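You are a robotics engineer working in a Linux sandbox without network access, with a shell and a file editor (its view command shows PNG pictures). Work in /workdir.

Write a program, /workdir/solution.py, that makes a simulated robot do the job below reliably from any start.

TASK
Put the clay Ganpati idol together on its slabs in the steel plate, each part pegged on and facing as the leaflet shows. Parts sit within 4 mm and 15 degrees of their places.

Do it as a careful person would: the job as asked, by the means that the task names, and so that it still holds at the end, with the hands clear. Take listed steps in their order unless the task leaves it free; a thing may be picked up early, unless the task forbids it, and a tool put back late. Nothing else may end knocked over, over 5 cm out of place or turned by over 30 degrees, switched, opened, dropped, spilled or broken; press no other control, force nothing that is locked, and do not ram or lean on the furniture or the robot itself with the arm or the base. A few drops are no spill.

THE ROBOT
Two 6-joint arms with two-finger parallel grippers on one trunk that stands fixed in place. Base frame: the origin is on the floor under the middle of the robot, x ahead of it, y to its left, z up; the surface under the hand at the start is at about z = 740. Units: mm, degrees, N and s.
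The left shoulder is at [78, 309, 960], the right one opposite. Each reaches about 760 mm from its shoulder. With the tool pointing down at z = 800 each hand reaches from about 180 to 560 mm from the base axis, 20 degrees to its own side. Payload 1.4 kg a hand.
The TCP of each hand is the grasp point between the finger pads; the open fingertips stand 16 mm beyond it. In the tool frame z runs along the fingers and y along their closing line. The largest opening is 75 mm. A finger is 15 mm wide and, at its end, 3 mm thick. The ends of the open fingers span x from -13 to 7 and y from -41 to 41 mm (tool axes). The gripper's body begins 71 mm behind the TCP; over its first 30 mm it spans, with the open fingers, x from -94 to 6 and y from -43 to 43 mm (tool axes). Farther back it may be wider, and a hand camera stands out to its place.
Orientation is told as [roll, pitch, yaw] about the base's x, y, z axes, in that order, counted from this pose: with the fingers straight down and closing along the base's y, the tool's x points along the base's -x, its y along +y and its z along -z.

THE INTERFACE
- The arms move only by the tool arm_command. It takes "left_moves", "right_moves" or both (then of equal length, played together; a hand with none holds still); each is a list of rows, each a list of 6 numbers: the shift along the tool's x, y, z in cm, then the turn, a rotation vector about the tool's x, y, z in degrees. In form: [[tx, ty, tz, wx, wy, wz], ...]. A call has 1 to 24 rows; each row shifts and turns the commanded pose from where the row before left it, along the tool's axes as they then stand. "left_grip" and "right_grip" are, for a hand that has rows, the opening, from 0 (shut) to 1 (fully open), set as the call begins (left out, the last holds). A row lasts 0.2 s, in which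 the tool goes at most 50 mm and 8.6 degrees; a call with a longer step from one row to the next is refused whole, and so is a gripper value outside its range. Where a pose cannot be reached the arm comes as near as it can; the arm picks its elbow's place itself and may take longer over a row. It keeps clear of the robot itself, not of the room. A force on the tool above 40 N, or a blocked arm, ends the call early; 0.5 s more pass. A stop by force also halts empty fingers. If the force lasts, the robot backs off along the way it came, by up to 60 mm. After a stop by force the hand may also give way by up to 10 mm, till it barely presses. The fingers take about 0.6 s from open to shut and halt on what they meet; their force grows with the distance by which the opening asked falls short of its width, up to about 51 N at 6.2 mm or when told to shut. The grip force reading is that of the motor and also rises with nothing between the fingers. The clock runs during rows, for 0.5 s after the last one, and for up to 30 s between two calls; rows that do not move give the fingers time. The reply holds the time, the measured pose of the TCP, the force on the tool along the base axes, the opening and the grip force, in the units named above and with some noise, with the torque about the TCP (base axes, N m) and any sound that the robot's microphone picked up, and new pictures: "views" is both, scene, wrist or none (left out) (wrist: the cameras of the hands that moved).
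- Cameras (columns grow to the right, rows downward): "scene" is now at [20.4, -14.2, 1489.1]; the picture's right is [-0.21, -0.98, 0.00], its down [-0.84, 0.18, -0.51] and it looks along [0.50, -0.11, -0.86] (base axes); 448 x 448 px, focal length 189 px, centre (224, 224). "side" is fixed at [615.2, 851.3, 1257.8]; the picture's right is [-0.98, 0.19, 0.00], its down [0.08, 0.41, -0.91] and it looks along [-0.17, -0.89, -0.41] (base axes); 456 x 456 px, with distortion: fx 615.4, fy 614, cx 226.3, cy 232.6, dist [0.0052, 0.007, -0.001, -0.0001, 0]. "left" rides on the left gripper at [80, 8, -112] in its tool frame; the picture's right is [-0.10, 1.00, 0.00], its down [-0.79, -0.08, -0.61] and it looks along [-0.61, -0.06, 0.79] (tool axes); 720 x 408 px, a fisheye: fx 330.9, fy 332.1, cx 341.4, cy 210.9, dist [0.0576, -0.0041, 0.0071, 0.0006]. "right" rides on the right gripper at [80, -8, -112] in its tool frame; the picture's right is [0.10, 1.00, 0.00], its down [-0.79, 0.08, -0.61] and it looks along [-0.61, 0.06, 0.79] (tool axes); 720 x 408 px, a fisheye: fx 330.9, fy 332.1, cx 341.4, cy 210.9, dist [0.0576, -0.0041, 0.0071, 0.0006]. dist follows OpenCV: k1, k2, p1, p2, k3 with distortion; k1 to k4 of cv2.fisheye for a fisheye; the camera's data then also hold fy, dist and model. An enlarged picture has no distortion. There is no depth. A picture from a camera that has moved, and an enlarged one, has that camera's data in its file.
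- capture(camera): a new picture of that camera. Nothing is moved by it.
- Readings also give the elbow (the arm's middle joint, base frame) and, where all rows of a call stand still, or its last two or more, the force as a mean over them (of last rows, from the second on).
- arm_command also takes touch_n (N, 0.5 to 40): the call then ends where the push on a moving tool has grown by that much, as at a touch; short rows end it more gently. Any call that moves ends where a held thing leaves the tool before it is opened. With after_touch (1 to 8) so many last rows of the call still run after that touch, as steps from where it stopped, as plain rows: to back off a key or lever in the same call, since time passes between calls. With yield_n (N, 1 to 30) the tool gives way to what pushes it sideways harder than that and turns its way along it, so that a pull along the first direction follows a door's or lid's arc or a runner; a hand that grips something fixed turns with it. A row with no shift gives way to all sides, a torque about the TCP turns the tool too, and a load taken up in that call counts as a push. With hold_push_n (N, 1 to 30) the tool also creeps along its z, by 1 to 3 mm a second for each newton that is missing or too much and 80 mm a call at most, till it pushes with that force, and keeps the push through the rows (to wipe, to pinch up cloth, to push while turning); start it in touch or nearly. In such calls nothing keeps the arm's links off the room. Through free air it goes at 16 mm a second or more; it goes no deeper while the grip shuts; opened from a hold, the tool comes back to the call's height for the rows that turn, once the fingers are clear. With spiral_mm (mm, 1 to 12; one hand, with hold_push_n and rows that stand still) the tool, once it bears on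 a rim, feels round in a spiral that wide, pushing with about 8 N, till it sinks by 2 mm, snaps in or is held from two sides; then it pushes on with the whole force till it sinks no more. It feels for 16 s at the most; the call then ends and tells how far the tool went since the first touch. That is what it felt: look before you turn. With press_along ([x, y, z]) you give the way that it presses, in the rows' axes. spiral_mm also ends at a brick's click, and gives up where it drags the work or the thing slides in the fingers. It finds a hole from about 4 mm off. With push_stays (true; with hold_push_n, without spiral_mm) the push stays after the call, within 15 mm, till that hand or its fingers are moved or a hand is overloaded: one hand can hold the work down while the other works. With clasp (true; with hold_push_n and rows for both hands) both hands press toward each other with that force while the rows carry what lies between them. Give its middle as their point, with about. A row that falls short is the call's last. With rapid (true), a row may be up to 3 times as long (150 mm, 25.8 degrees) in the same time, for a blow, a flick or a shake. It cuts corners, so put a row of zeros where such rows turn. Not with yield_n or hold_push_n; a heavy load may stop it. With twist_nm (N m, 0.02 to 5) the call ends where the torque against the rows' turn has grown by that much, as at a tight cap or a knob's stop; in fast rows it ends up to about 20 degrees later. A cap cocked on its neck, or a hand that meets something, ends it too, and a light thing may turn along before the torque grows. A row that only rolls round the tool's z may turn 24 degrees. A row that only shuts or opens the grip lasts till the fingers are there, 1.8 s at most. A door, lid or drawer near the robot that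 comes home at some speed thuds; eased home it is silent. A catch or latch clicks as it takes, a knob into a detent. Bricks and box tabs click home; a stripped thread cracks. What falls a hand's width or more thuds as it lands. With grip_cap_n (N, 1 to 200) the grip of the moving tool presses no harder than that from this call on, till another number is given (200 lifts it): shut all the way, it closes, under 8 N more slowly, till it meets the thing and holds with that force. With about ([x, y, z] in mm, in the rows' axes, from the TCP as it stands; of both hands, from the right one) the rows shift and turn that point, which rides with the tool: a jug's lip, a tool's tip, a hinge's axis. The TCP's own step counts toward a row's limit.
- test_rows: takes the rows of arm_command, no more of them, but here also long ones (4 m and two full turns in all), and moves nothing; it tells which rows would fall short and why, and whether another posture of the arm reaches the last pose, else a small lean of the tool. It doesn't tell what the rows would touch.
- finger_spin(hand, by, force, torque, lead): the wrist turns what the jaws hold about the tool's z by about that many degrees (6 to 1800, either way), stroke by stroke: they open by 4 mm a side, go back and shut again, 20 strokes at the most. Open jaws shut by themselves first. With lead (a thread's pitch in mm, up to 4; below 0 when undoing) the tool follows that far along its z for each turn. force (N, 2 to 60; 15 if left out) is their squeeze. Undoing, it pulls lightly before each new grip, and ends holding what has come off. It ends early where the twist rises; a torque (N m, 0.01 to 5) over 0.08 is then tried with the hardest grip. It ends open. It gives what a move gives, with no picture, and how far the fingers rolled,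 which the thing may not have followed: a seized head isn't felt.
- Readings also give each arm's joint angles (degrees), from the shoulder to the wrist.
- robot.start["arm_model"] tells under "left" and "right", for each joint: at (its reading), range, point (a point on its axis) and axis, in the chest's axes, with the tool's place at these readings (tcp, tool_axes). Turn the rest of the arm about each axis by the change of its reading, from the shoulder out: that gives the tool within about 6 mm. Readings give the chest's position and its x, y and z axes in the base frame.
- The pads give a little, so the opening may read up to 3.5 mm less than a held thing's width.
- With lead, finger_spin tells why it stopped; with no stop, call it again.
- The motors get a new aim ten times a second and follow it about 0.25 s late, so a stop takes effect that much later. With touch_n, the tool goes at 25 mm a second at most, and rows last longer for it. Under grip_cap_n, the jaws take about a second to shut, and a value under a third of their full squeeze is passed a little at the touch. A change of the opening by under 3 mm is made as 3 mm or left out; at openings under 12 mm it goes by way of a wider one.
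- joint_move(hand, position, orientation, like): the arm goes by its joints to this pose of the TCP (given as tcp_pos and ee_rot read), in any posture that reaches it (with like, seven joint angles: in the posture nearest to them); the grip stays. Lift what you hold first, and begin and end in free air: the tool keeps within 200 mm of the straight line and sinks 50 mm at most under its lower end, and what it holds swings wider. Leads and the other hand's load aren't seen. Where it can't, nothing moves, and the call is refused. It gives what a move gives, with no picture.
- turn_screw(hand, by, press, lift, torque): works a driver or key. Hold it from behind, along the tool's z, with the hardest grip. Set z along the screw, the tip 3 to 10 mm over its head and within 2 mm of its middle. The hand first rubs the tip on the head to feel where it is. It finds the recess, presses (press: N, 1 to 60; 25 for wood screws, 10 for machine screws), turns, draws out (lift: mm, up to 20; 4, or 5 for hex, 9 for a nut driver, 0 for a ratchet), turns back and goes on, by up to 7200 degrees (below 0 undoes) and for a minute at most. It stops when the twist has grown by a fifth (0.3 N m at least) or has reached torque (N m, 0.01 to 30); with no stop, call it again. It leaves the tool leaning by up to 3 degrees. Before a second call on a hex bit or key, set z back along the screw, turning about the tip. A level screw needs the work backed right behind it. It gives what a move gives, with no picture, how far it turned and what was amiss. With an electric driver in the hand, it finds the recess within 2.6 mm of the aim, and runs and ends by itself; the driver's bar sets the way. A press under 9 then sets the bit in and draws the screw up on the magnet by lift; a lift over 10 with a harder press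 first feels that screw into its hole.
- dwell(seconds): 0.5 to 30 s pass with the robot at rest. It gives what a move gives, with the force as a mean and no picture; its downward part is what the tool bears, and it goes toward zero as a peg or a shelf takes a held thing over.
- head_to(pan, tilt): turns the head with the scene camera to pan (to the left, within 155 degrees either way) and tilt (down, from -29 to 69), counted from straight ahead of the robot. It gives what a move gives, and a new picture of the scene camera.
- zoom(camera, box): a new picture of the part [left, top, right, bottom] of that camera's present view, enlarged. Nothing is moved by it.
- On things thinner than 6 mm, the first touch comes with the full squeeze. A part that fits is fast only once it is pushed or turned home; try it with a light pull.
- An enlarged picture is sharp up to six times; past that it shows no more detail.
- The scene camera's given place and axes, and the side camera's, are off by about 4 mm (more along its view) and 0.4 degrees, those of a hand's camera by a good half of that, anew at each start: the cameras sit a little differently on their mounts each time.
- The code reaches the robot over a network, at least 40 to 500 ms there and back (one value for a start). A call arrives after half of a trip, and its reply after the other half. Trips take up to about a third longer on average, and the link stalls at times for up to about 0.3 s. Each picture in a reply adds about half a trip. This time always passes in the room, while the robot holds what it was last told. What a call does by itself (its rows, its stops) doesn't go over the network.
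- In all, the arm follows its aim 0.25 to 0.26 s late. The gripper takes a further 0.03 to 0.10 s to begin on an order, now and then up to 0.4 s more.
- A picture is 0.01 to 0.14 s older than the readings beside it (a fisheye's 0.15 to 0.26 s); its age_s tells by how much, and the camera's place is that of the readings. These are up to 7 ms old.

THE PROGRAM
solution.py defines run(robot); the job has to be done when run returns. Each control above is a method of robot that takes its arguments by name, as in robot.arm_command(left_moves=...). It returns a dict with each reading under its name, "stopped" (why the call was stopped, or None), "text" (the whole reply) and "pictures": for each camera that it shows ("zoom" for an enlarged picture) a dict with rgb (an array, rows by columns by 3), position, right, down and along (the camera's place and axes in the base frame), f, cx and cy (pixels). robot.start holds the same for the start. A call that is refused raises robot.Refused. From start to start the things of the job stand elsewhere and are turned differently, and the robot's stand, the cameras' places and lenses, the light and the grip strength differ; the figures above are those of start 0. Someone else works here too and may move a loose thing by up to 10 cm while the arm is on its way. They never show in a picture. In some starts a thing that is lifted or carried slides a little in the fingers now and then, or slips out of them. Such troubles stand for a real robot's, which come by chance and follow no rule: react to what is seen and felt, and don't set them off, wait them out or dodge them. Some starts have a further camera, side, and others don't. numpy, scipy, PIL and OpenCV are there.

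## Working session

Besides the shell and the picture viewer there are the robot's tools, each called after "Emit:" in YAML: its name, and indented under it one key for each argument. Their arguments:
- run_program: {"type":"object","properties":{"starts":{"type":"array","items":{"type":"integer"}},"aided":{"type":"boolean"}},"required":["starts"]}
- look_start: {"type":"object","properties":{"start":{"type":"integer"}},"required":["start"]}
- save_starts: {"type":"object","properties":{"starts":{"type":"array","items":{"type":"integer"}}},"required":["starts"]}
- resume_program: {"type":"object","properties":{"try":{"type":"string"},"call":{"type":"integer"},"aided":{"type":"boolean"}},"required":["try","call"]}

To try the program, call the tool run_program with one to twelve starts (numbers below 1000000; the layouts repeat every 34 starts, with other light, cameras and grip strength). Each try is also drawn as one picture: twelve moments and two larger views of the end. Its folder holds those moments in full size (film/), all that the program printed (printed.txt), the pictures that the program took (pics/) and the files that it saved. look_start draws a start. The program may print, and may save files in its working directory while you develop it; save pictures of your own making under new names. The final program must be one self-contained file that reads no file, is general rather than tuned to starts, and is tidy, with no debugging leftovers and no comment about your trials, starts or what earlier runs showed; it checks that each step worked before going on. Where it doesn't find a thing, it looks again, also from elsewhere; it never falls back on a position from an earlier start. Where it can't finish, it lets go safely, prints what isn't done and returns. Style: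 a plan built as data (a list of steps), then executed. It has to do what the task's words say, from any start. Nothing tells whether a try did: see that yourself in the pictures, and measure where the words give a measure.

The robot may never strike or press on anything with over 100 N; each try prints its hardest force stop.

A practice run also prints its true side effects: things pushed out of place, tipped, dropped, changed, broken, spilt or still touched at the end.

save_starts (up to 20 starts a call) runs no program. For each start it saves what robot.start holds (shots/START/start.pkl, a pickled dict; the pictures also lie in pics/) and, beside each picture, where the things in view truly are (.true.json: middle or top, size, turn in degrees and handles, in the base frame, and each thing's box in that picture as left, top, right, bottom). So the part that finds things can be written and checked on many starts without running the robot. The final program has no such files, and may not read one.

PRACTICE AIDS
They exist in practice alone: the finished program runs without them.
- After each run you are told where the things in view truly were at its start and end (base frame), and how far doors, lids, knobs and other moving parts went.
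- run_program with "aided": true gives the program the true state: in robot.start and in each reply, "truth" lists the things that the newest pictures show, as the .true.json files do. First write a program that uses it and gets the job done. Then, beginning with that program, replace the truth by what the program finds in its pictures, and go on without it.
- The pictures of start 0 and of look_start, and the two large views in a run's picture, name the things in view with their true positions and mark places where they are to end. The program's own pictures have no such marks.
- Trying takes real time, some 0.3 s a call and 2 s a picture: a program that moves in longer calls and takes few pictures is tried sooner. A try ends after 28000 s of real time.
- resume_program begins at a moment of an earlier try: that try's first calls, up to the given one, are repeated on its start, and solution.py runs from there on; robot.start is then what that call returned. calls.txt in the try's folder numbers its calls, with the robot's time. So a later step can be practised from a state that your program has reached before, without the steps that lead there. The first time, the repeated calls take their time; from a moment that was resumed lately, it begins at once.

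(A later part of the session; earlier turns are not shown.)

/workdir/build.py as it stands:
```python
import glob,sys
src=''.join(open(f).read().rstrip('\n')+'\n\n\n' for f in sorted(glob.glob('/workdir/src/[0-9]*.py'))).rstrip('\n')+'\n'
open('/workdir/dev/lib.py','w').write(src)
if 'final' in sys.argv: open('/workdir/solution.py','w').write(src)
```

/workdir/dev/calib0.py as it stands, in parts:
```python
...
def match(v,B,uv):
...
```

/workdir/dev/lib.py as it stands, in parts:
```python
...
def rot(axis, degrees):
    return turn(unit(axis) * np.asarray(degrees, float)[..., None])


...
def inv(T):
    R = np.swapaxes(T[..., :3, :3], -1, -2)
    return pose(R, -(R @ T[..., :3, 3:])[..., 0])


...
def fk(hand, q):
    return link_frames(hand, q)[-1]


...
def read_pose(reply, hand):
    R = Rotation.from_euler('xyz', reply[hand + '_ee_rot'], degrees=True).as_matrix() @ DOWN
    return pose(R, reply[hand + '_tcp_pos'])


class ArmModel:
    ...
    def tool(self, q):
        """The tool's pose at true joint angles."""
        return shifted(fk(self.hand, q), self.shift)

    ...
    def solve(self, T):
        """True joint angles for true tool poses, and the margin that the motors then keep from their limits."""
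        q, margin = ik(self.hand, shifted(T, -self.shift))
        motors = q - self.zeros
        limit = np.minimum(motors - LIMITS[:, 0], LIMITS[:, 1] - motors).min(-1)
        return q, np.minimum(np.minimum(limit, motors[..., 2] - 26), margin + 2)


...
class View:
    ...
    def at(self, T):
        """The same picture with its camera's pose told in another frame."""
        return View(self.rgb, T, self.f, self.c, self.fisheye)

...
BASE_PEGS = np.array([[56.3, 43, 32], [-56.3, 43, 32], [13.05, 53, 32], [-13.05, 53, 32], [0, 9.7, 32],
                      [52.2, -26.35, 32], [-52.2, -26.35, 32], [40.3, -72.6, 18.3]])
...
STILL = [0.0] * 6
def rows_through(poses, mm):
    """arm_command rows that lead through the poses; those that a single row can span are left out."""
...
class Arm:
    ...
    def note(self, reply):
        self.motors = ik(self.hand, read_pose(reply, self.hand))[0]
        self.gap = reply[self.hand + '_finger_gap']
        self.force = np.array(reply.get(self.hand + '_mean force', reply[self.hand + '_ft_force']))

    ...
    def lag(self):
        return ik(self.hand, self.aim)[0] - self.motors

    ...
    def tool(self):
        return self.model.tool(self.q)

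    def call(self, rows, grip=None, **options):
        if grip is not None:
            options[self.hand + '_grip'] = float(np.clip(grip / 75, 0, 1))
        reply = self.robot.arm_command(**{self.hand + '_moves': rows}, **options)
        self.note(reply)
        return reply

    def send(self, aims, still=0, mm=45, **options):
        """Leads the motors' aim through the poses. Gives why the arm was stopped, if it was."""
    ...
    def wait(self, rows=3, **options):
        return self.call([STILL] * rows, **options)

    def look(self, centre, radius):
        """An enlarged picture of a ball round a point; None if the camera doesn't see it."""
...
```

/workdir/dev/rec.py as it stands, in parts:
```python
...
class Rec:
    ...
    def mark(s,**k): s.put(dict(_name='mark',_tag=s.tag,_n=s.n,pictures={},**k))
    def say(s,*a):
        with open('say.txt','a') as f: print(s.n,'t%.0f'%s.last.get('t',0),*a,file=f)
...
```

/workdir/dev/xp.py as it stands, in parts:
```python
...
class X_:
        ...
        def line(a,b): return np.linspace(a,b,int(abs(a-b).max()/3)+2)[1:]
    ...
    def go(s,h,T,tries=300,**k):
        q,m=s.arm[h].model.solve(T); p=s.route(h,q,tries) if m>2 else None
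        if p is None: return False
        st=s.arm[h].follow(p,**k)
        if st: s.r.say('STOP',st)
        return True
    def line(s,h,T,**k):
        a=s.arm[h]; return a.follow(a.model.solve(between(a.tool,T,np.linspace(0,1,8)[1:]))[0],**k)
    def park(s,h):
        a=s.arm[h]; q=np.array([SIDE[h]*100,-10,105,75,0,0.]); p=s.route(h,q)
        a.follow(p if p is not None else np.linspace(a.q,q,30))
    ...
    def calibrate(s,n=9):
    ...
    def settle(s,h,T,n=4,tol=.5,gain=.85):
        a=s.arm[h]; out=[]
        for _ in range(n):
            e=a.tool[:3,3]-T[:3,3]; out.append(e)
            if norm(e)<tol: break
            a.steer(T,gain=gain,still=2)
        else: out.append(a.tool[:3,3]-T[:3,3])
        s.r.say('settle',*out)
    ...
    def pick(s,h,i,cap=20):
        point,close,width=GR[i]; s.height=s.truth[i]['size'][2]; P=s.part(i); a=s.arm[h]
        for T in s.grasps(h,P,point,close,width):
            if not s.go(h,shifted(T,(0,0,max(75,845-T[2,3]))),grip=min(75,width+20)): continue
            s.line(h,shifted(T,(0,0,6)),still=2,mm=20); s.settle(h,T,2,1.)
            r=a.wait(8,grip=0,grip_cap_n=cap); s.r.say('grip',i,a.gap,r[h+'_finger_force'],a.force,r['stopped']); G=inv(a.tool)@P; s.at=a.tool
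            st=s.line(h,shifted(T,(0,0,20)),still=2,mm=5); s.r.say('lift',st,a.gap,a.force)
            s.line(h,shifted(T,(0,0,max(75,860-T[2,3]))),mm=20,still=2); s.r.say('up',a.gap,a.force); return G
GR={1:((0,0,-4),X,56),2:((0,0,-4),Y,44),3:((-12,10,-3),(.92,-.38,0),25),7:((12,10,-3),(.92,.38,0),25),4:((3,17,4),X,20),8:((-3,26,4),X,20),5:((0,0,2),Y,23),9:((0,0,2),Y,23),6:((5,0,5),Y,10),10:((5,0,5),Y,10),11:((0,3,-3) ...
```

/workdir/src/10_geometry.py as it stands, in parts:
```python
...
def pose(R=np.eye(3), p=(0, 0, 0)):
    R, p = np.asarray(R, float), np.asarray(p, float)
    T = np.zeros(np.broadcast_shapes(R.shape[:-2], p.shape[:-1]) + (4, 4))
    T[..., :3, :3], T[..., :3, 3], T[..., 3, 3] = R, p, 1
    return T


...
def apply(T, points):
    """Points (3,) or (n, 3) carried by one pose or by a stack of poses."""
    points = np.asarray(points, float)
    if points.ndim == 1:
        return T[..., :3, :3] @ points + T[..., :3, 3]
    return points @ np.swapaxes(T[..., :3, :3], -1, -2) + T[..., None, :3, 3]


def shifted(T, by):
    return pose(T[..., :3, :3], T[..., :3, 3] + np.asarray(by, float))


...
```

View /workdir/tmp/a.png

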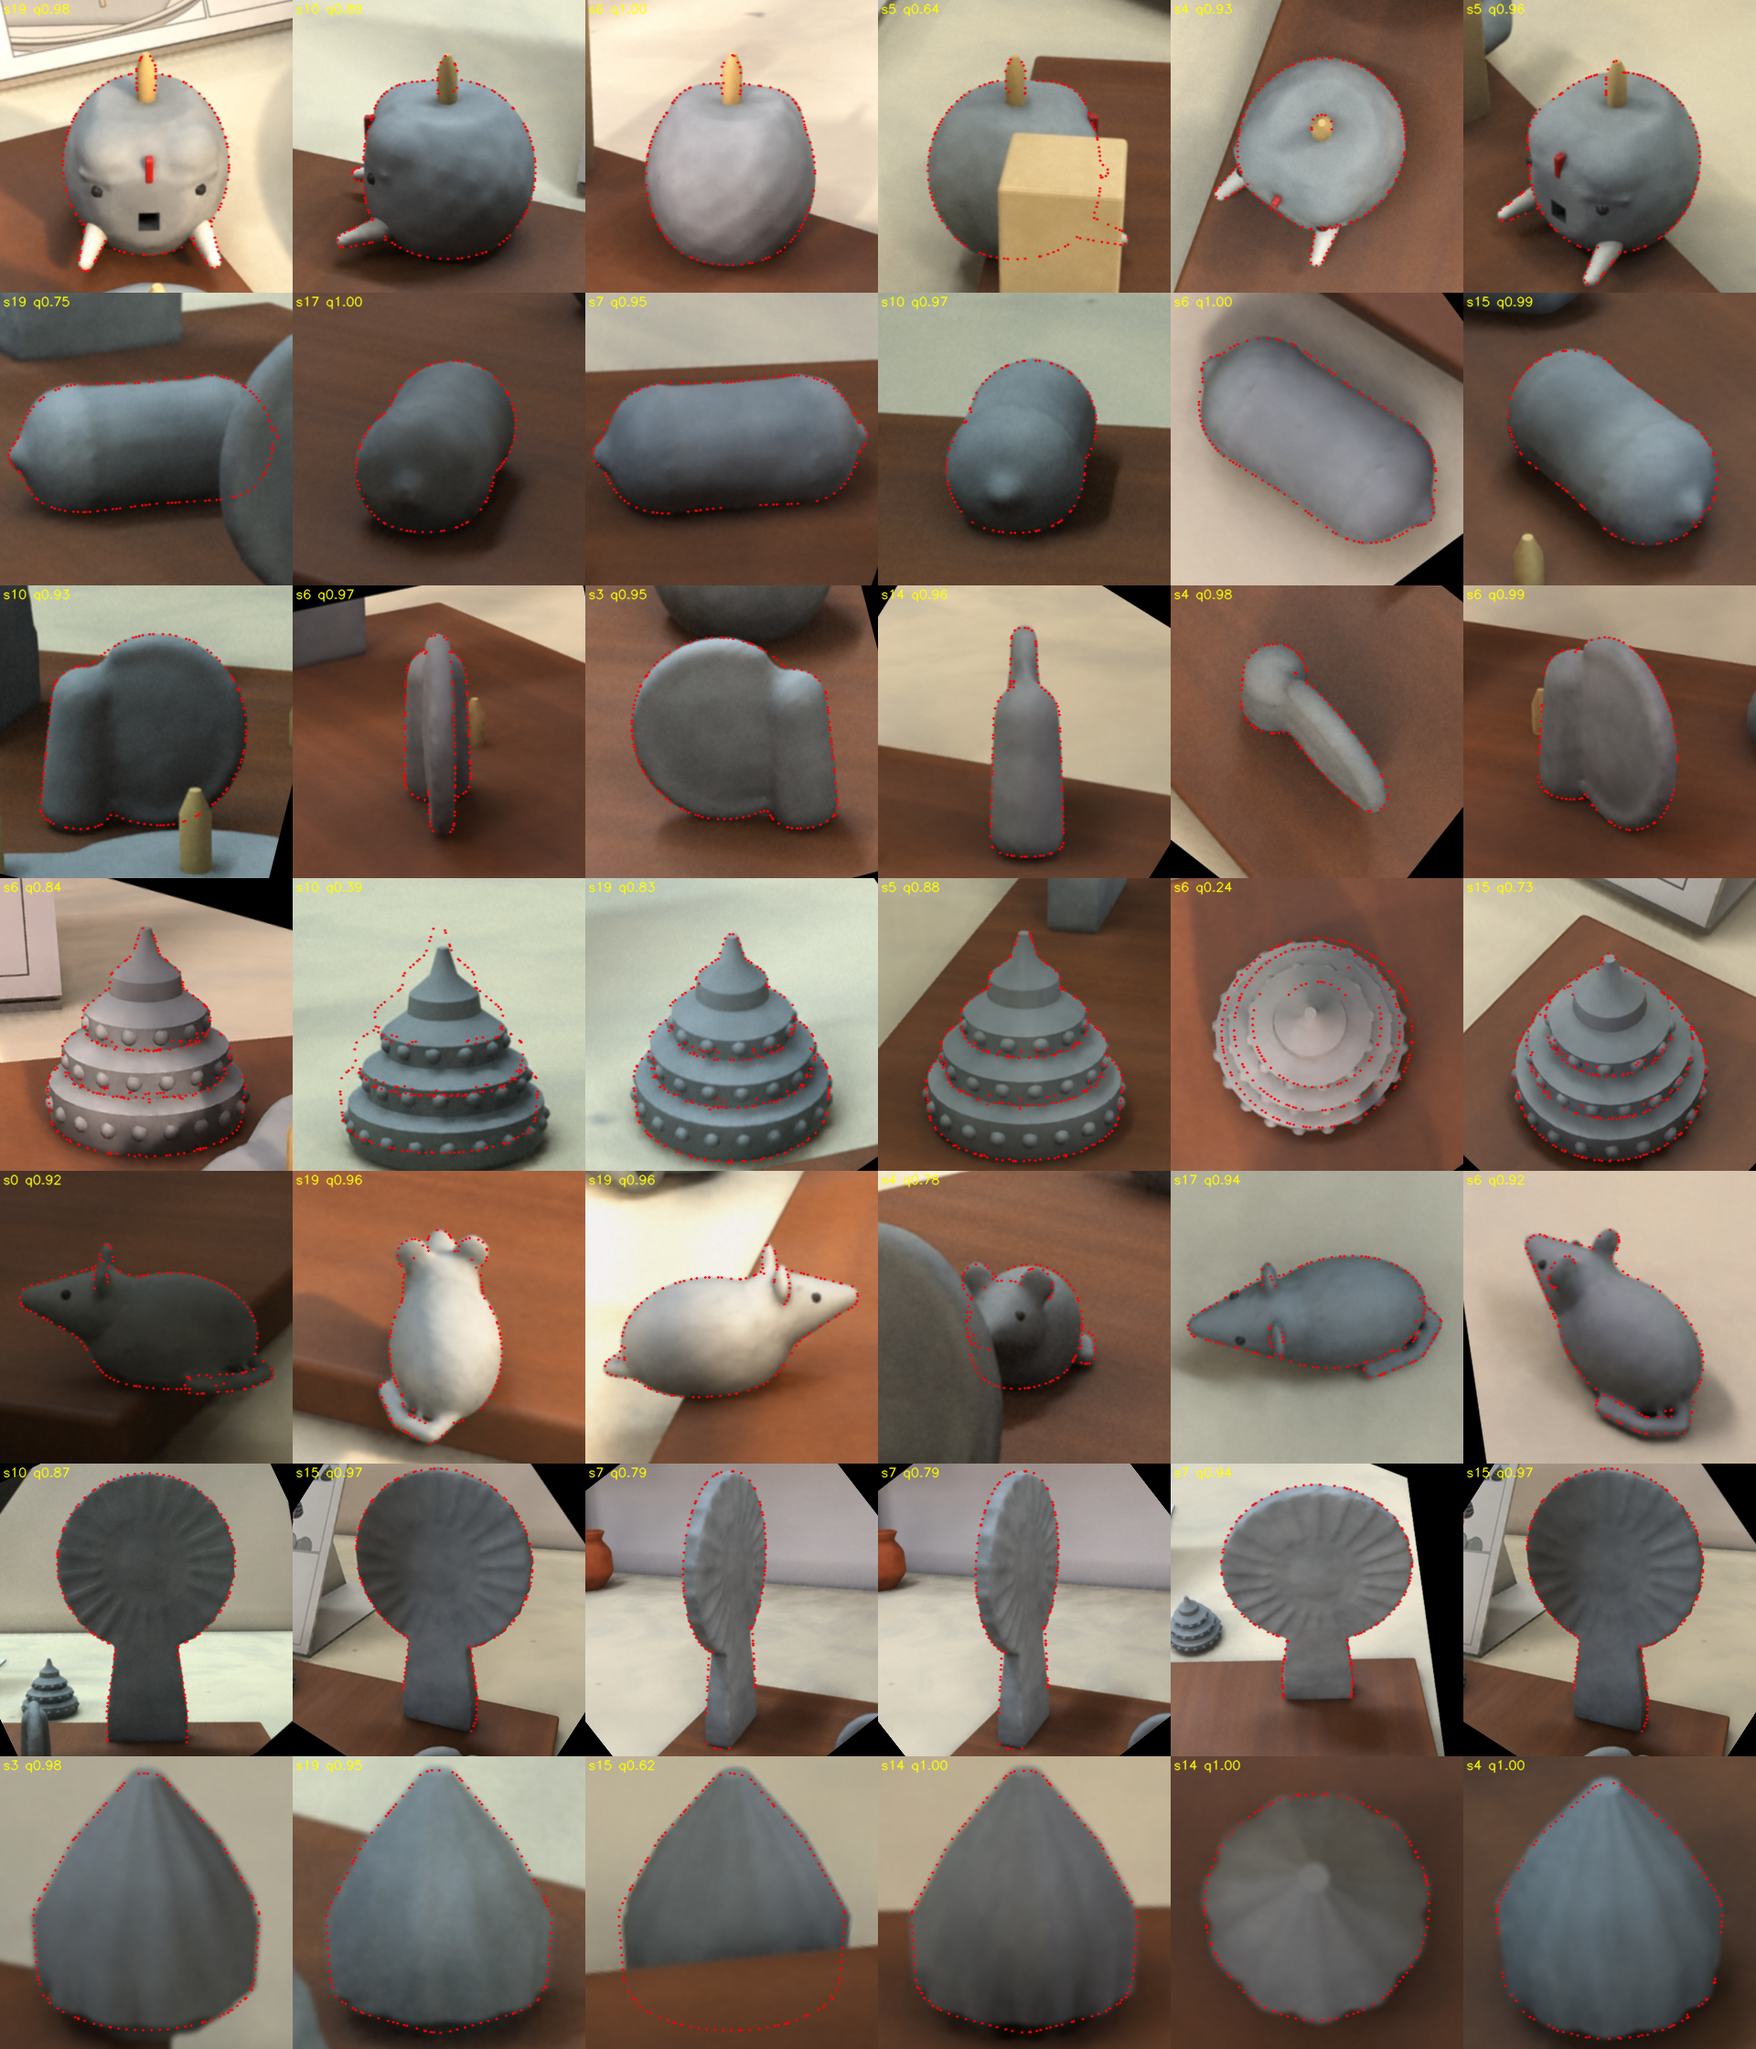

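```bash
cd /workdir && cat src/42_shapes.py
```

```text
# ======================================================================== the parts' shapes, upright and facing -y

def peg(p, foot, radius=2.5, height=11):
    return lathe(p - foot, (radius, -1), (radius, height - 3.5), (0.4 * radius, height))


def belly(p):
    clay = trim(3, egg(p, (0, 0, -8.5), (27.7, 27.8, 28.1)), p[..., 2] - 15.0, -28 - p[..., 2])
    return union(clay, peg(p, (0, 0, 16.2), 2.5, 11.3))


def chest(p):
    p = mirror(p, X)
    body = blend(4, egg(p, (0, -0.7, -9.2), (28.5, 22.0, 26.8)), limb(p, (0, 1.0, -3.0, 14.6), (34, 1.5, -1.3, 13.0)))
    clay = trim(3, body, p[..., 0] - 40.7, p[..., 2] - 8.9, -21 - p[..., 2])
    return union(clay, peg(p, (32.2, 1.5, 10.3)), peg(p, (0, -0.5, 10.3)))


def right_leg(p):
    thigh = limb(p, (-4.8, 21.7, -4.9, 12.7), (-18.7, -13.1, -4.8, 14.2))
    shin = limb(p, (-15.9, -13.8, -5.7, 12.8), (11.9, -23.9, -8.2, 9.2))
    foot = limb(p, (17.3, -24.9, -9.1, 8.1), (25.4, -29.4, -5.3, 6.7), (29.8, -30.4, -1.9, 2.9))
    clay = trim(3, blend(2, thigh, shin, foot), p[..., 2] - 7.1, -17 - p[..., 2])
    return union(clay, peg(p, (-14.2, -0.1, 6.0)))


def left_leg(p):
    return right_leg(p * [-1, 1, 1])


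def blessing_arm(p):
    upper = limb(p, (-2.0, 11.0, -15.6, 9.8), (5.5, 21.4, 14.3, 10.3))
    fore = limb(p, (-0.9, 7.1, -16.2, 9.9), (0.9, -18.6, -16.7, 9.1))
    palm = egg(p, (1.2, -25.9, -9.8), (9.2, 4.8, 12.6))
    fingers = block(p, (1.0, -27.6, 0.0), (8.5, 2.4, 8.5), 2)
    return trim(2, blend(2, upper, fore, palm, fingers), p[..., 0] - 11.3, -24 - p[..., 2])


def open_arm(p):
    upper = limb(p, (4.5, 19.2, -15.3, 9.8), (-3.1, 29.8, 14.2, 10.3))
    fore = limb(p, (3.5, 16.0, -15.9, 10.2), (1.7, -10.6, -16.6, 9.0))
    palm = trim(2, egg(p, (1.4, -29.3, -16.9), (11.4, 13.9, 9.2)), p[..., 2] + 15.2)
    clay = trim(2, blend(2, upper, fore, palm), -9.0 - p[..., 0], -24 - p[..., 2])
    return union(clay, peg(p, (1.5, -30.7, -15.7), 1.8, 10.5))


def bolster(p):
    p = mirror(p, X)
    roll = blend(2, limb(p, (0, 0, -1.0, 11.6), (11.7, 0, -1.0, 12.2)), egg(p, (23.7, 0, -0.8), (1.8, 2, 2)))
    return trim(2, roll, -21 / 2 - p[..., 2])


def ear(p):
    root = limb(p, (-13.2, 0, -22, 7.8), (-13.8, 0, 6.0, 6.8))
    flap = rounded(2, egg(p * [1, 0, 1], (2.7, 0, 0.3), (19.2, 20, 21.8)), abs(p[..., 1]) - 2.5)
    return trim(2, blend(2, root, flap), -22 - p[..., 2])


def head(p):
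    p = mirror(p, X)
    skull = blend(3, egg(p, (0, 2.1, -8.2), (22.6, 23.9, 25.9)), egg(p, (8.7, -8.2, 3.1), (9.5, 10.0, 9.5)))
    clay = trim(3, skull, -20.6 - p[..., 1], p[..., 2] - 15.0, -27 - p[..., 2])
    tusk = limb(p, (12.9, -11.7, -17.2, 3.7), (16.6, -24.3, -20.3, 1.8))
    return union(clay, tusk, peg(p, (0, 2.1, 14.9)))


def trunk(p):
    nose = limb(p, (0, -7.0, 1.0, 8.7), (-1.0, -12.0, -20.0, 8.0), (2.0, -15.0, -35.0, 7.0), (7.0, -17.0, -44.0, 6.0),
                (15.0, -18.0, -45.0, 5.0), (21.0, -18.0, -39.0, 4.3))
    side = np.maximum(abs(p[..., 0]), abs(p[..., 2]))
    square_peg = outline(side, p[..., 1], [(-9, -2), (2.6, -2), (2.6, 13.5), (1, 16.5), (-9, 16.5)])
    return union(trim(2, nose, p[..., 1]), square_peg)


def crown(p):
    return lathe(p, (21.5, -22), (22.0, -13.5), (15.2, -9.4), (18.4, -10.7), (18.5, -5.3), (10.9, -0.1), (13.8, -1.5),
                 (14.0, 2.4), (8.1, 7.7), (7.6, 11.1), (3.0, 15.4), (1.1, 21.5))


def modak(p):
    return lathe(p, (0.9, -11), (9.3, -6.8), (9.7, -0.6), (6.6, 5.5), (1.4, 12.2))


def mouse(p):
    body = egg(p, (4.6, 0.7, -2.3), (14.2, 9.2, 10.6))
    snout = limb(p, (-7.7, 0.7, 2.9, 6.6), (-18.3, 0.7, 3.8, 2.2))
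    ears = egg(mirror(p - (0, 0.7, 0), Y), (-6.6, 4.8, 8.8), (1.1, 2.7, 3.1))
    tail = limb(p, (16.7, 0.8, -6.3, 2), (20.2, -2.5, -7.4, 1.4), (16.4, -7.1, -7.2, 1.3), (8.8, -8.7, -7.3, 1.5))
    return trim(1, union(blend(3, body, snout), ears, tail), -19 / 2 - p[..., 2])


def halo(p):
    p = mirror(p, X)
    disc = rounded(3, np.hypot(p[..., 0], p[..., 2] - 27.6) - 52.1, abs(p[..., 1] - 0.4) - 5.1)
    stem = outline(p[..., 0], p[..., 2], [(-30, -79), (23.8, -79), (24.0, -58.6), (17.2, -15), (-30, -15)])
    return blend(3, disc, rounded(3, stem, abs(p[..., 1]) - 7.6))
```

```bash
cd /workdir
python build.py; cat > solution.py <<'EOF'
import sys; sys.path.insert(0,'/workdir/dev')
from xp import *
def txt(r):
    import re
    return ' | '.join(l for l in r['text'].split('\n') if not re.match(r'(left|right|chest|head|t:|truth)',l))[:400]
def run(robot):
    x=X_(robot,3); r=x.r; h='right'; a=x.arm[h]; mode=int(round(x.base[0,3]))
    x.calibrate(7); x.W=shifted(x.W,(-3,0,-.8))
    for i,pegi,hole in ((9,0,(0,0,-10.5)),(2,4,(0,-.5,-21))):
        G=x.pick(h,i)
        if G is None: r.say('no grasp',i); continue
        G[1,3]-=(G@np.r_[GR[i][0],1])[1]; foot=apply(x.base,[*BASE_PEGS[pegi][:2],28.5]); best=None
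        for yaw in(0,180):
            P=pose(x.base[:3,:3]@rot(Z,yaw)); P[:3,3]=foot-P[:3,:3]@hole; T=P@inv(G); m=a.model.solve(T)[1]
            if best is None or m>best[0]: best=(m,T)
        m,T=best; r.say('part',i,'margin',m)
        if m<2 or not x.go(h,shifted(T,(0,0,85))): r.say('no way'); return
        x.line(h,shifted(T,(0,0,45)),mm=20,still=3); r.tag=('peg',i); v=a.look(foot,90); r.mark(T=v.T,tool=a.tool,G=G,foot=foot)
        def attempt(off,**k):
            H=shifted(T,(*off,14)); x.line(h,H,mm=10,still=2); x.settle(h,H,4,.5); r.tag=('hover',i); v=a.look(foot,70); at=a.tool; f0=a.force
            rows,_=rows_through([a.aim,shifted(a.aim,(0,0,-20))],2); rep=a.call(rows,touch_n=6); a.aim=fk(h,a.motors) if rep['stopped'] else shifted(a.aim,(0,0,-20)); d=a.tool[:3,3]-T[:3,3]
            r.say('TRY',np.array(off),'hover',at[:3,3]-T[:3,3],'end',d,'df',a.force-f0,txt(rep)); r.mark(T=v.T,tool=at,end=a.tool,G=G,foot=foot)
            return d[2]
        def back():
            a.send([shifted(a.aim,(0,0,5))],mm=2,still=2); r.say('  pull',a.tool[:3,3]-T[:3,3],a.force,a.gap)
            a.send([shifted(a.aim,(0,0,20))],mm=4,still=2); r.say('  back',a.tool[:3,3]-T[:3,3],a.force,a.gap)
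            t=read_pose(r.last,h); rep=r.joint_move(hand=h,position=list(t[:3,3]),orientation=list(r.last[h+'_ee_rot'])); a.note(rep); a.aim=t; r.say('  jm',a.lag.round(2),txt(rep)[:100])
        if i==9:
            for off in [(d,0) for d in(-6,-4,-3,-2,-1,0,1,2,3,4,6)]+[(0,d) for d in(-4,-3,-2,-1,1,2,3,4)]: attempt(off); back()
            r.say(txt(r.test_rows(right_moves=[[0,0,-1,0,0,0]])))
        for off in ((3,2),(-4,0),(0,0)):
            z=attempt(off); down=a.tool[:3,:3].T@-Z
            rep=a.call([STILL]*4,hold_push_n=12,spiral_mm=6,press_along=list(down)); a.aim=fk(h,a.motors); r.say('SPIRAL',a.tool[:3,3]-T[:3,3],a.force,txt(rep))
            if off!=(0,0): back()
        a.wait(6,grip=a.gap+12); x.line(h,shifted(a.tool,(0,0,80)),mm=15,still=3); r.tag=('after',i); a.look(foot,80); r.say('truth',r.last['truth'][i] if 'truth' in r.last else None)
    x.park(h)
EOF
```

```text
(no output)
```

Emit:
run_program:
  starts: [5,9,13]
  aided: true

```text
start 5: the program ran to its end; ended at 488 s after 256 calls; force stops 0; side effects: none; picture: runs/012_start5/film.png
truly, at the start (base frame, mm): idol base middle [427.0, -147.0, 760.0], turned -88.0 degrees; belly ball middle [428.0, 90.0, 780.0], turned -90.0 degrees; chest piece middle [459.0, -457.0, 773.0], turned 90.0 degrees; right leg middle [298.0, 97.0, 769.0], turned 148.0 degrees; blessing arm middle [347.0, 341.0, 764.0], turned -73.0 degrees; bolster middle [479.0, 305.0, 757.0], turned 96.0 degrees; ear middle [223.0, 214.0, 750.0], turned -137.0 degrees; left leg middle [281.0, -399.0, 769.0], turned -21.0 degrees; open-handed arm middle [302.0, -481.0, 776.0], turned -90.0 degrees; bolster middle [302.0, -529.0, 763.0], turned -21.0 degrees; ear middle [351.0, -538.0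, 773.0], turned -95.0 degrees; elephant head middle [559.0, 152.0, 778.0], turned -78.0 degrees; trunk middle [551.0, 252.0, 763.0], turned 74.0 degrees; crown middle [523.0, -360.0, 774.0], turned -90.0 degrees; little modak middle [252.0, -516.0, 763.0], turned -99.0 degrees; little mouse middle [375.0, 195.0, 761.0], turned -158.0 degrees
truly, at the end (base frame, mm): idol base middle [427.0, -147.0, 760.0], turned -88.0 degrees; belly ball middle [428.0, 90.0, 780.0], turned -90.0 degrees; chest piece middle [459.0, -457.0, 773.0], turned 90.0 degrees; right leg middle [298.0, 97.0, 769.0], turned 148.0 degrees; blessing arm middle [347.0, 341.0, 764.0], turned -73.0 degrees; bolster middle [479.0, 305.0, 757.0], turned 96.0 degrees; ear middle [223.0, 214.0, 750.0], turned -137.0 degrees; left leg middle [281.0, -399.0, 769.0], turned -21.0 degrees; open-handed arm middle [302.0, -481.0, 776.0], turned -90.0 degrees; bolster middle [474.0, -202.0, 778.0], turned 92.0 degrees; ear middle [351.0, -538.0, 773.0], turned -95.0 degrees; elephant head middle [559.0, 152.0, 778.0], turned -78.0 degrees; trunk middle [551.0, 252.0, 763.0], turned 74.0 degrees; crown middle [523.0, -360.0, 774.0], turned -90.0 degrees; little modak middle [252.0, -516.0, 763.0], turned -99.0 degrees; little mouse middle [375.0, 195.0, 761.0], turned -158.0 degrees

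start 9: the program ran to its end; ended at 634 s after 301 calls; force stops 0; side effects: none; picture: runs/012_start9/film.png
truly, at the start (base frame, mm): idol base middle [433.0, -140.0, 760.0], turned -90.0 degrees; belly ball middle [428.0, 90.0, 780.0], turned -90.0 degrees; chest piece middle [412.0, -381.0, 773.0], turned 6.0 degrees; right leg middle [290.0, 125.0, 769.0], turned -77.0 degrees; blessing arm middle [284.0, 232.0, 776.0], turned -67.0 degrees; bolster middle [400.0, 332.0, 751.0], turned 57.0 degrees; ear middle [268.0, 366.0, 745.0], turned 46.0 degrees; left leg middle [311.0, -376.0, 769.0], turned -95.0 degrees; open-handed arm middle [307.0, -471.0, 776.0], turned -89.0 degrees; bolster middle [406.0, -486.0, 763.0], turned -5.0 degrees; ear middle [483.0, -519.0, 773.0], turned -109.0 degrees; elephant head middle [539.0, 141.0, 778.0], turned 104.0 degrees; trunk middle [631.0, 272.0, 756.0], turned 132.0 degrees; crown middle [527.0, -346.0, 774.0], turned -89.0 degrees; little modak middle [331.0, -556.0, 763.0], turned 106.0 degrees; little mouse middle [411.0, 270.0, 761.0], turned 57.0 degrees
truly, at the end (base frame, mm): idol base middle [433.0, -140.0, 760.0], turned -90.0 degrees; belly ball middle [428.0, 90.0, 780.0], turned -90.0 degrees; chest piece middle [445.0, -140.0, 788.0], turned 90.0 degrees; right leg middle [290.0, 125.0, 769.0], turned -77.0 degrees; blessing arm middle [284.0, 232.0, 776.0], turned -67.0 degrees; bolster middle [400.0, 332.0, 751.0], turned 57.0 degrees; ear middle [268.0, 366.0, 745.0], turned 46.0 degrees; left leg middle [311.0, -376.0, 769.0], turned -95.0 degrees; open-handed arm middle [307.0, -471.0, 776.0], turned -89.0 degrees; bolster middle [478.0, -196.0, 778.0],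 turned 89.0 degrees; ear middle [483.0, -519.0, 773.0], turned -109.0 degrees; elephant head middle [539.0, 141.0, 778.0], turned 104.0 degrees; trunk middle [631.0, 272.0, 756.0], turned 132.0 degrees; crown middle [527.0, -346.0, 774.0], turned -89.0 degrees; little modak middle [331.0, -556.0, 763.0], turned 106.0 degrees; little mouse middle [411.0, 270.0, 761.0], turned 57.0 degrees

start 13: the program ran to its end; ended at 578 s after 301 calls; force stops 0; side effects: none; picture: runs/012_start13/film.png
truly, at the start (base frame, mm): idol base middle [422.0, -149.0, 760.0], turned -91.0 degrees; belly ball middle [428.0, 90.0, 780.0], turned -90.0 degrees; chest piece middle [428.0, -385.0, 773.0], turned -78.0 degrees; right leg middle [268.0, 84.0, 769.0], turned 159.0 degrees; blessing arm middle [406.0, 272.0, 776.0], turned 175.0 degrees; bolster middle [369.0, 349.0, 751.0], turned 153.0 degrees; ear middle [280.0, 248.0, 773.0], turned -142.0 degrees; left leg middle [300.0, -369.0, 769.0], turned 6.0 degrees; open-handed arm middle [302.0, -481.0, 776.0], turned -90.0 degrees; bolster middle [396.0, -491.0, 763.0], turned -119.0 degrees; ear middle [453.0, -520.0, 773.0], turned -90.0 degrees; elephant head middle [505.0, 60.0, 778.0], turned -3.0 degrees; trunk middle [517.0, 169.0, 771.0], turned -41.0 degrees; crown middle [523.0, -360.0, 774.0], turned -90.0 degrees; little modak middle [383.0, -548.0, 763.0], turned -11.0 degrees; little mouse middle [283.0, 361.0, 749.0], turned -58.0 degrees
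truly, at the end (base frame, mm): idol base middle [448.0, -157.0, 760.0], turned -92.0 degrees; belly ball middle [428.0, 90.0, 780.0], turned -90.0 degrees; chest piece middle [436.0, -146.0, 788.0], turned 89.0 degrees; right leg middle [268.0, 84.0, 769.0], turned 159.0 degrees; blessing arm middle [406.0, 272.0, 776.0], turned 175.0 degrees; bolster middle [369.0, 349.0, 751.0], turned 153.0 degrees; ear middle [280.0, 248.0, 773.0], turned -142.0 degrees; left leg middle [300.0, -369.0, 769.0], turned 6.0 degrees; open-handed arm middle [302.0, -481.0, 776.0], turned -90.0 degrees; bolster middle [491.0, -215.0, 778.0], turned 87.0 degrees; ear middle [453.0, -520.0, 773.0], turned -90.0 degrees; elephant head middle [505.0, 60.0, 778.0], turned -3.0 degrees; trunk middle [517.0, 169.0, 771.0], turned -41.0 degrees; crown middle [523.0, -360.0, 774.0], turned -90.0 degrees; little modak middle [383.0, -548.0, 763.0], turned -11.0 degrees; little mouse middle [283.0, 361.0, 749.0], turned -58.0 degrees
```

```bash
cd /workdir && cut -c1-330 runs/012_start9/say.txt | grep -v 'settle' | awk 'NR<=16 || /TRY|SPIRAL|truth|part/' | cut -c1-300; grep TRY runs/012_start13/say.txt | cut -c1-120; grep TRY runs/012_start5/say.txt | cut -c1-120
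```

```text
39 t115 cal [0.9 0.5 0.8 0.5 0.4 0.7 0.4 0.8 0.5 0.3 0.3 0.5 0.8 0.3]
43 t129 grip 9 22.7 16.2 [-0.4  0.1  0.4] None
44 t131 lift None 22.7 [ 0.1  0.1 -0.6]
45 t134 up 22.7 [ 0.4 -0.2 -0.8]
45 t134 part 9 margin 40.02782069542789
54 t149 TRY [-6  0] hover [-5.9 -0.3 14.4] end [-5.4  0.7 10.4] df [1.1 0.6 2.1] stopped in row 8 (right hand): the force on the tool changed by as much as was asked; the commanded pose now lies on the row's line, as far along as the tool got
55 t151   pull [-6.7  0.7 10.4] [ 0.3 -0.3 -0.7] 22.7
56 t153   back [-8.7 -0.1 28.9] [ 0.4 -0.2 -0.8] 22.7
57 t154   jm [ 0.1 -0.   0.1  0.1  0.1  0. ] 
61 t160 TRY [-4  0] hover [-4.1 -0.7 14.6] end [-5.8 -0.9 10.7] df [ 0.1 -0.4 -0.1] stopped in row 8 (right hand): the force on the tool changed by as much as was asked; the commanded pose now lies on the row's line, as far along as the tool got
62 t162   pull [-7.  -1.3 11. ] [-0.1  0.4 -0.9] 22.7
63 t164   back [-7.6 -1.9 28.3] [-0.4  0.1 -1.3] 22.7
64 t165   jm [-0.  -0.1  0.1 -0.1 -0.  -0. ] 
71 t174 TRY [-3  0] hover [-3.5 -0.6 13.3] end [-3.6 -0.3 10.2] df [1.2 0.1 0.8] stopped in row 8 (right hand): the force on the tool changed by as much as was asked; the commanded pose now lies on the row's line, as far along as the tool got
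72 t176   pull [-4.2 -0.1 10.7] [ 0.1  0.3 -0.3] 22.5
73 t178   back [-4.3 -1.3 27.8] [-0.4  0.1 -0.9] 22.5
81 t190 TRY [-2  0] hover [-3.3 -0.6 13.6] end [-0.4 -0.7 -2.5] df [0.9 0.8 1.9] 
91 t205 TRY [-1  0] hover [-0.1 -0.  15.3] end [ 1.3  0.7 10.9] df [0.  1.  0.4] stopped in row 10 (right hand): the force on the tool changed by as much as was asked; the commanded pose now lies on the row's line, as far along as the tool got
101 t220 TRY [0 0] hover [ 0.1 -0.7 14. ] end [ 0.3 -0.6 -2.7] df [ 0.5 -0.1  2. ] 
107 t229 TRY [1 0] hover [ 0.8 -0.7 14. ] end [ 0.4 -0.7  9.5] df [-0.1  0.1  0.1] stopped in row 8 (right hand): the force on the tool changed by as much as was asked; the commanded pose now lies on the row's line, as far along as the tool got
115 t241 TRY [2 0] hover [ 2.4 -0.9 14. ] end [ 1.2  0.9 11.4] df [-0.4  0.2 -0.3] stopped in row 8 (right hand): the force on the tool changed by as much as was asked; the commanded pose now lies on the row's line, as far along as the tool got
125 t255 TRY [3 0] hover [ 1.9 -1.6 12. ] end [ 4.   0.2 10.2] df [-2.5  0.   0.4] stopped in row 9 (right hand): the force on the tool changed by as much as was asked; the commanded pose now lies on the row's line, as far along as the tool got
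135 t270 TRY [4 0] hover [ 3.  -1.7 13.4] end [ 2.6 -1.5 10.4] df [ 0.6 -0.3 -0.4] stopped in row 8 (right hand): the force on the tool changed by as much as was asked; the commanded pose now lies on the row's line, as far along as the tool got
145 t285 TRY [6 0] hover [ 6.  -0.4 13.4] end [9.6 1.6 7.7] df [0.4 0.3 0.7] stopped in row 9 (right hand): the force on the tool changed by as much as was asked; the commanded pose now lies on the row's line, as far along as the tool got
155 t300 TRY [ 0 -4] hover [-0.5 -4.8 14.5] end [ 1.1 -4.  10.3] df [ 0.9 -0.4 -0.2] stopped in row 10 (right hand): the force on the tool changed by as much as was asked; the commanded pose now lies on the row's line, as far along as the tool got
162 t310 TRY [ 0 -3] hover [-0.  -3.8 14. ] end [-2.3 -4.2 10.5] df [-0.4  0.6  0.5] stopped in row 8 (right hand): the force on the tool changed by as much as was asked; the commanded pose now lies on the row's line, as far along as the tool got
172 t325 TRY [ 0 -2] hover [-0.3 -2.6 12.5] end [ 1.1 -1.9 10.6] df [ 0.7  0.1 -0.2] stopped in row 8 (right hand): the force on the tool changed by as much as was asked; the commanded pose now lies on the row's line, as far along as the tool got
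182 t340 TRY [ 0 -1] hover [ 0.3 -1.2 13.4] end [ 0.4 -0.6 -2.7] df [ 0.7 -0.5  0.9] 
192 t355 TRY [0 1] hover [ 1.3  0.5 15.3] end [ 1.7  2.3 10.9] df [ 1.6 -0.3  0.4] stopped in row 10 (right hand): the force on the tool changed by as much as was asked; the commanded pose now lies on the row's line, as far along as the tool got
202 t370 TRY [0 2] hover [ 0.4  1.7 14.2] end [ 1.3  0.8 10.1] df [-0.2  0.2  0.3] stopped in row 9 (right hand): the force on the tool changed by as much as was asked; the commanded pose now lies on the row's line, as far along as the tool got
211 t383 TRY [0 3] hover [-0.3  2.1 14.1] end [-1.5  3.8 10.1] df [-0.  -0.4  0.6] stopped in row 9 (right hand): the force on the tool changed by as much as was asked; the commanded pose now lies on the row's line, as far along as the tool got
219 t396 TRY [0 4] hover [ 0.4  3.6 14.8] end [ 1.   3.7 10. ] df [1.6 0.4 1.6] stopped in row 9 (right hand): the force on the tool changed by as much as was asked; the commanded pose now lies on the row's line, as far along as the tool got
230 t410 TRY [3 2] hover [ 2.4  1.6 13.1] end [ 1.7  1.7 10.7] df [-0.7 -0.4 -0.7] stopped in row 8 (right hand): the force on the tool changed by as much as was asked; the commanded pose now lies on the row's line, as far along as the tool got
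231 t428 SPIRAL [ 2.4 -0.1  9.1] [-1.5 -0.2  8.1] the right tool went since the first touch: [-0.1, -0.6, 0.2]
241 t443 TRY [-4  0] hover [-3.5  0.2 14. ] end [-0.7  0.5 -2.3] df [1.1 0.7 0.8] 
242 t461 SPIRAL [-0.8 -2.1 -4.3] [-1.3 -0.7  8.2] the right tool went since the first touch: [-0.1, -0.3, -0.7]
252 t476 TRY [0 0] hover [ 0.2 -1.  14.4] end [ 0.3 -0.6 -3.5] df [ 0.7 -0.8  1.6] 
253 t493 SPIRAL [ 0.5 -2.8 -4.5] [-1.9 -0.6  8.3] the right tool went since the first touch: [-0.2, -0.4, -0.2]
256 t498 truth {'name': 'bolster', 'centre': [478.0, -196.0, 778.0], 'size': [46.0, 23.0, 21.0], 'yaw': 89.0, 'tilt': 0, 'foot_top_z': [767.0, 788.0]}
263 t518 part 2 margin 40.1754989655718
273 t535 TRY [3 2] hover [ 1.4 -0.4  8.7] end [ 0.9 -0.1  1.6] df [-1.6 -0.8  5.4] 
274 t552 SPIRAL [ 1.8  2.2 -2.9] [-2.4 -3.1  7.4] the right tool went since the first touch: [0.3, 2.6, -3.5]
284 t568 TRY [-4  0] hover [-3.7  0.7 14.6] end [-2.2  1.5 10.8] df [-1.3 -0.5  0.6] stopped in row 10 (right hand): the force on the tool changed by as much as was asked; the commanded pose now lies on the row's line, as far along as the tool got
285 t585 SPIRAL [-2.1 -0.9  9.7] [-1.6  0.7  7.4] the right tool went since the first touch: [-0.1, -0.9, -0.1]
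295 t600 TRY [0 0] hover [-0.2 -0.5 13.5] end [ 1.2 -0.3 -1.9] df [0.1 0.3 2. ] 
296 t618 SPIRAL [ 2.  -1.9 -3. ] [-1.5  0.2  7.4] the right tool went since the first touch: [0.3, -0.6, -0.1]
299 t623 truth {'name': 'chest piece', 'centre': [445.0, -140.0, 788.0], 'size': [81.0, 44.0, 42.0], 'yaw': 90.0, 'tilt': 0, 'foot_top_z': [767.0, 809.0]}
58 t147 TRY [-6  0] hover [-5.3  0.8 14.3] end [-7.3 -0.3  9.5] df [-2.4 -0.7  1. ] stopped in row 9 (right hand): the f
65 t156 TRY [-4  0] hover [-3.9  0.5 14.2] end [-5.3  0.5  9.5] df [-2.5 -0.6  1.3] stopped in row 8 (right hand): the f
75 t169 TRY [-3  0] hover [-2.8 -0.2 13.4] end [-0.5 -0.2  0.3] df [-2.   0.3  0.7] 
85 t182 TRY [-2  0] hover [-1.1 -0.1 13.8] end [-0.6  0.6 -3.1] df [ 0.2 -0.   1.2] 
95 t195 TRY [-1  0] hover [-0.8  0.5 14.3] end [-0.2 -0.2 -3.1] df [-1.  -0.2  2.4] 
105 t208 TRY [0 0] hover [-0.6 -0.7 14.9] end [ 0.3 -0.3 -2.7] df [ 0.8 -0.9  0.4] 
112 t217 TRY [1 0] hover [ 0.8  0.1 14. ] end [ 0.8 -0.2 10.3] df [1.5 0.7 0.1] stopped in row 10 (right hand): the forc
122 t230 TRY [2 0] hover [ 1.9 -0.1 14. ] end [ 1.   0.3 10. ] df [0.2 0.7 0.4] stopped in row 9 (right hand): the force
129 t239 TRY [3 0] hover [ 2.9  0.2 14.2] end [ 2.2 -0.7  9.6] df [-3.3 -1.3  0.1] stopped in row 9 (right hand): the fo
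139 t252 TRY [4 0] hover [ 4.8 -0.3 13.4] end [4.5 0.7 9.5] df [1.5 0.2 1.7] stopped in row 9 (right hand): the force on
146 t261 TRY [6 0] hover [ 5.8 -0.1 14.7] end [ 4.5 -0.7  9.8] df [-1.1  0.6 -0.3] stopped in row 8 (right hand): the fo
156 t274 TRY [ 0 -4] hover [ 0.8 -4.1 14.1] end [-0.  -4.5  9.6] df [-1.1 -1.3  2.2] stopped in row 10 (right hand): the
166 t287 TRY [ 0 -3] hover [ 0.9 -2.2 13.8] end [ 1.1 -2.4  9.9] df [ 2.2 -0.7  0.2] stopped in row 9 (right hand): the 
173 t296 TRY [ 0 -2] hover [-0.2 -2.3 13.7] end [-1.2 -1.7  9.5] df [0.4 0.2 0.3] stopped in row 9 (right hand): the for
183 t309 TRY [ 0 -1] hover [ 1.2 -0.6 14.9] end [ 0.  -1.3  8.7] df [1.6 0.8 0.1] stopped in row 10 (right hand): the fo
190 t318 TRY [0 1] hover [-0.2  0.8 14.2] end [0.8 0.7 9.8] df [0.2 0.6 0.6] stopped in row 10 (right hand): the force o
198 t329 TRY [0 2] hover [-0.1  1.3 14.2] end [-0.2  1.1 -3.2] df [-0.7 -0.7  3.4] 
208 t342 TRY [0 3] hover [ 0.4  3.3 14.3] end [0.5 2.1 9.3] df [-1.6 -0.3  1.4] stopped in row 10 (right hand): the forc
218 t354 TRY [0 4] hover [-1.1  3.8 12.2] end [0.4 4.4 9.6] df [0.6 0.9 1.5] stopped in row 8 (right hand): the force on
229 t367 TRY [3 2] hover [ 1.6  0.2 11.1] end [ 2.  -0.1 10.2] df [ 0.8 -0.1 -0.7] stopped in row 8 (right hand): the fo
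240 t398 TRY [-4  0] hover [-4.6  0.1 14.9] end [-3.   0.8  9.3] df [ 2.4 -0.4  1.9] stopped in row 10 (right hand): the
251 t427 TRY [0 0] hover [ 0.8 -0.3 16.2] end [-0.8 -0.2 -0.7] df [-0.8  0.4  1.5] 
273 t486 TRY [3 2] hover [ 7.9 -1.4  9.3] end [ 6.6 -0.8  9. ] df [ 4.8 -2.6 -1. ] stopped in row 7 (right hand): the fo
284 t515 TRY [-4  0] hover [-3.9  0.2 16.1] end [-3.2  1.2  0.2] df [-0.2 -0.9  1.1] 
295 t546 TRY [0 0] hover [ 1.1  0.4 13.7] end [ 2.8  2.6 -0.9] df [-2.  -0.1  2.5] 
55 t143 TRY [-6  0] hover [-6.9  0.2 10.9] end [-7.2 -0.   9.3] df [-1.6 -0.5 -0.5] stopped in row 10 (right hand): the 
65 t157 TRY [-4  0] hover [-2.3  0.6 14.9] end [-1.3  0.7 -3.4] df [ 0.6 -0.8  0.5] 
75 t171 TRY [-3  0] hover [-3.1  0.7 13.5] end [-1.1  1.1 -0.5] df [2.  0.3 0.5] 
83 t182 TRY [-2  0] hover [-1.7  0.  14.3] end [-1.   0.1 -3.7] df [-0.6  0.4 -0.1] 
93 t196 TRY [-1  0] hover [ 0.   0.7 14.3] end [1.6 2.  8.3] df [-1.9 -1.   5. ] 
103 t211 TRY [0 0] hover [-1.  -0.3 13.1] end [ 1.1 -0.5 10. ] df [-1.   0.5  0.2] stopped in row 10 (right hand): the f
113 t225 TRY [1 0] hover [ 1.9  1.3 14.6] end [2.3 0.8 8.9] df [0.5 0.2 1.2] stopped in row 10 (right hand): the force o
123 t239 TRY [2 0] hover [ 2.5  0.9 15. ] end [5.1 0.5 8.9] df [1.2 0.6 2.2] stopped in row 10 (right hand): the force o
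130 t249 TRY [3 0] hover [ 3.   0.5 14.2] end [2.1 0.3 8.8] df [-1.3 -0.8  1.1] stopped in row 9 (right hand): the force
140 t263 TRY [4 0] hover [ 4.9  0.5 15.1] end [4.6 0.5 8.6] df [0.7 1.  1.5] stopped in row 10 (right hand): the force o
149 t276 TRY [6 0] hover [ 6.   0.3 14.1] end [ 5.3 -0.7  8.9] df [0.1 0.5 0.2] stopped in row 10 (right hand): the forc
157 t288 TRY [ 0 -4] hover [ 0.2 -3.4 14.6] end [ 2.2 -2.8  8. ] df [-0.   0.9  5. ] 
163 t297 TRY [ 0 -3] hover [ 0.  -2.4 14.3] end [-0.5 -4.7  9.2] df [ 1.3 -0.1  0.6] stopped in row 10 (right hand): the
173 t311 TRY [ 0 -2] hover [-1.  -1.3 12.3] end [-0.3 -0.1 -4.2] df [-0.3 -0.9  0.9] 
181 t322 TRY [ 0 -1] hover [ 0.7 -0.5 14.3] end [3.  0.9 8.1] df [0.5 0.3 4.3] 
191 t336 TRY [0 1] hover [ 0.3  2.1 13.2] end [-0.7  1.5 -3.8] df [ 0.1 -0.4  1.1] 
200 t349 TRY [0 2] hover [ 0.1  2.6 13.8] end [4.  3.7 8.2] df [0.  0.3 5.9] 
210 t363 TRY [0 3] hover [-0.5  3.2 13.4] end [0.9 3.2 8.6] df [1.1 1.2 2.1] stopped in row 10 (right hand): the force o
220 t377 TRY [0 4] hover [ 1.5  4.5 15.4] end [0.3 3.5 8.6] df [0.2 0.2 0.8] stopped in row 10 (right hand): the force o
231 t392 TRY [3 2] hover [ 3.   1.7 12.8] end [3.4 2.  9.1] df [ 0.9 -0.3  0.6] stopped in row 10 (right hand): the forc
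242 t423 TRY [-4  0] hover [-4.8  0.8 12.9] end [-5.1  0.2  8.3] df [0.6 1.6 0.5] stopped in row 8 (right hand): the for
250 t451 TRY [0 0] hover [ 0.2  0.5 13.9] end [-0.6  0.9 -4.1] df [-0.4 -0.5  1.6] 
```

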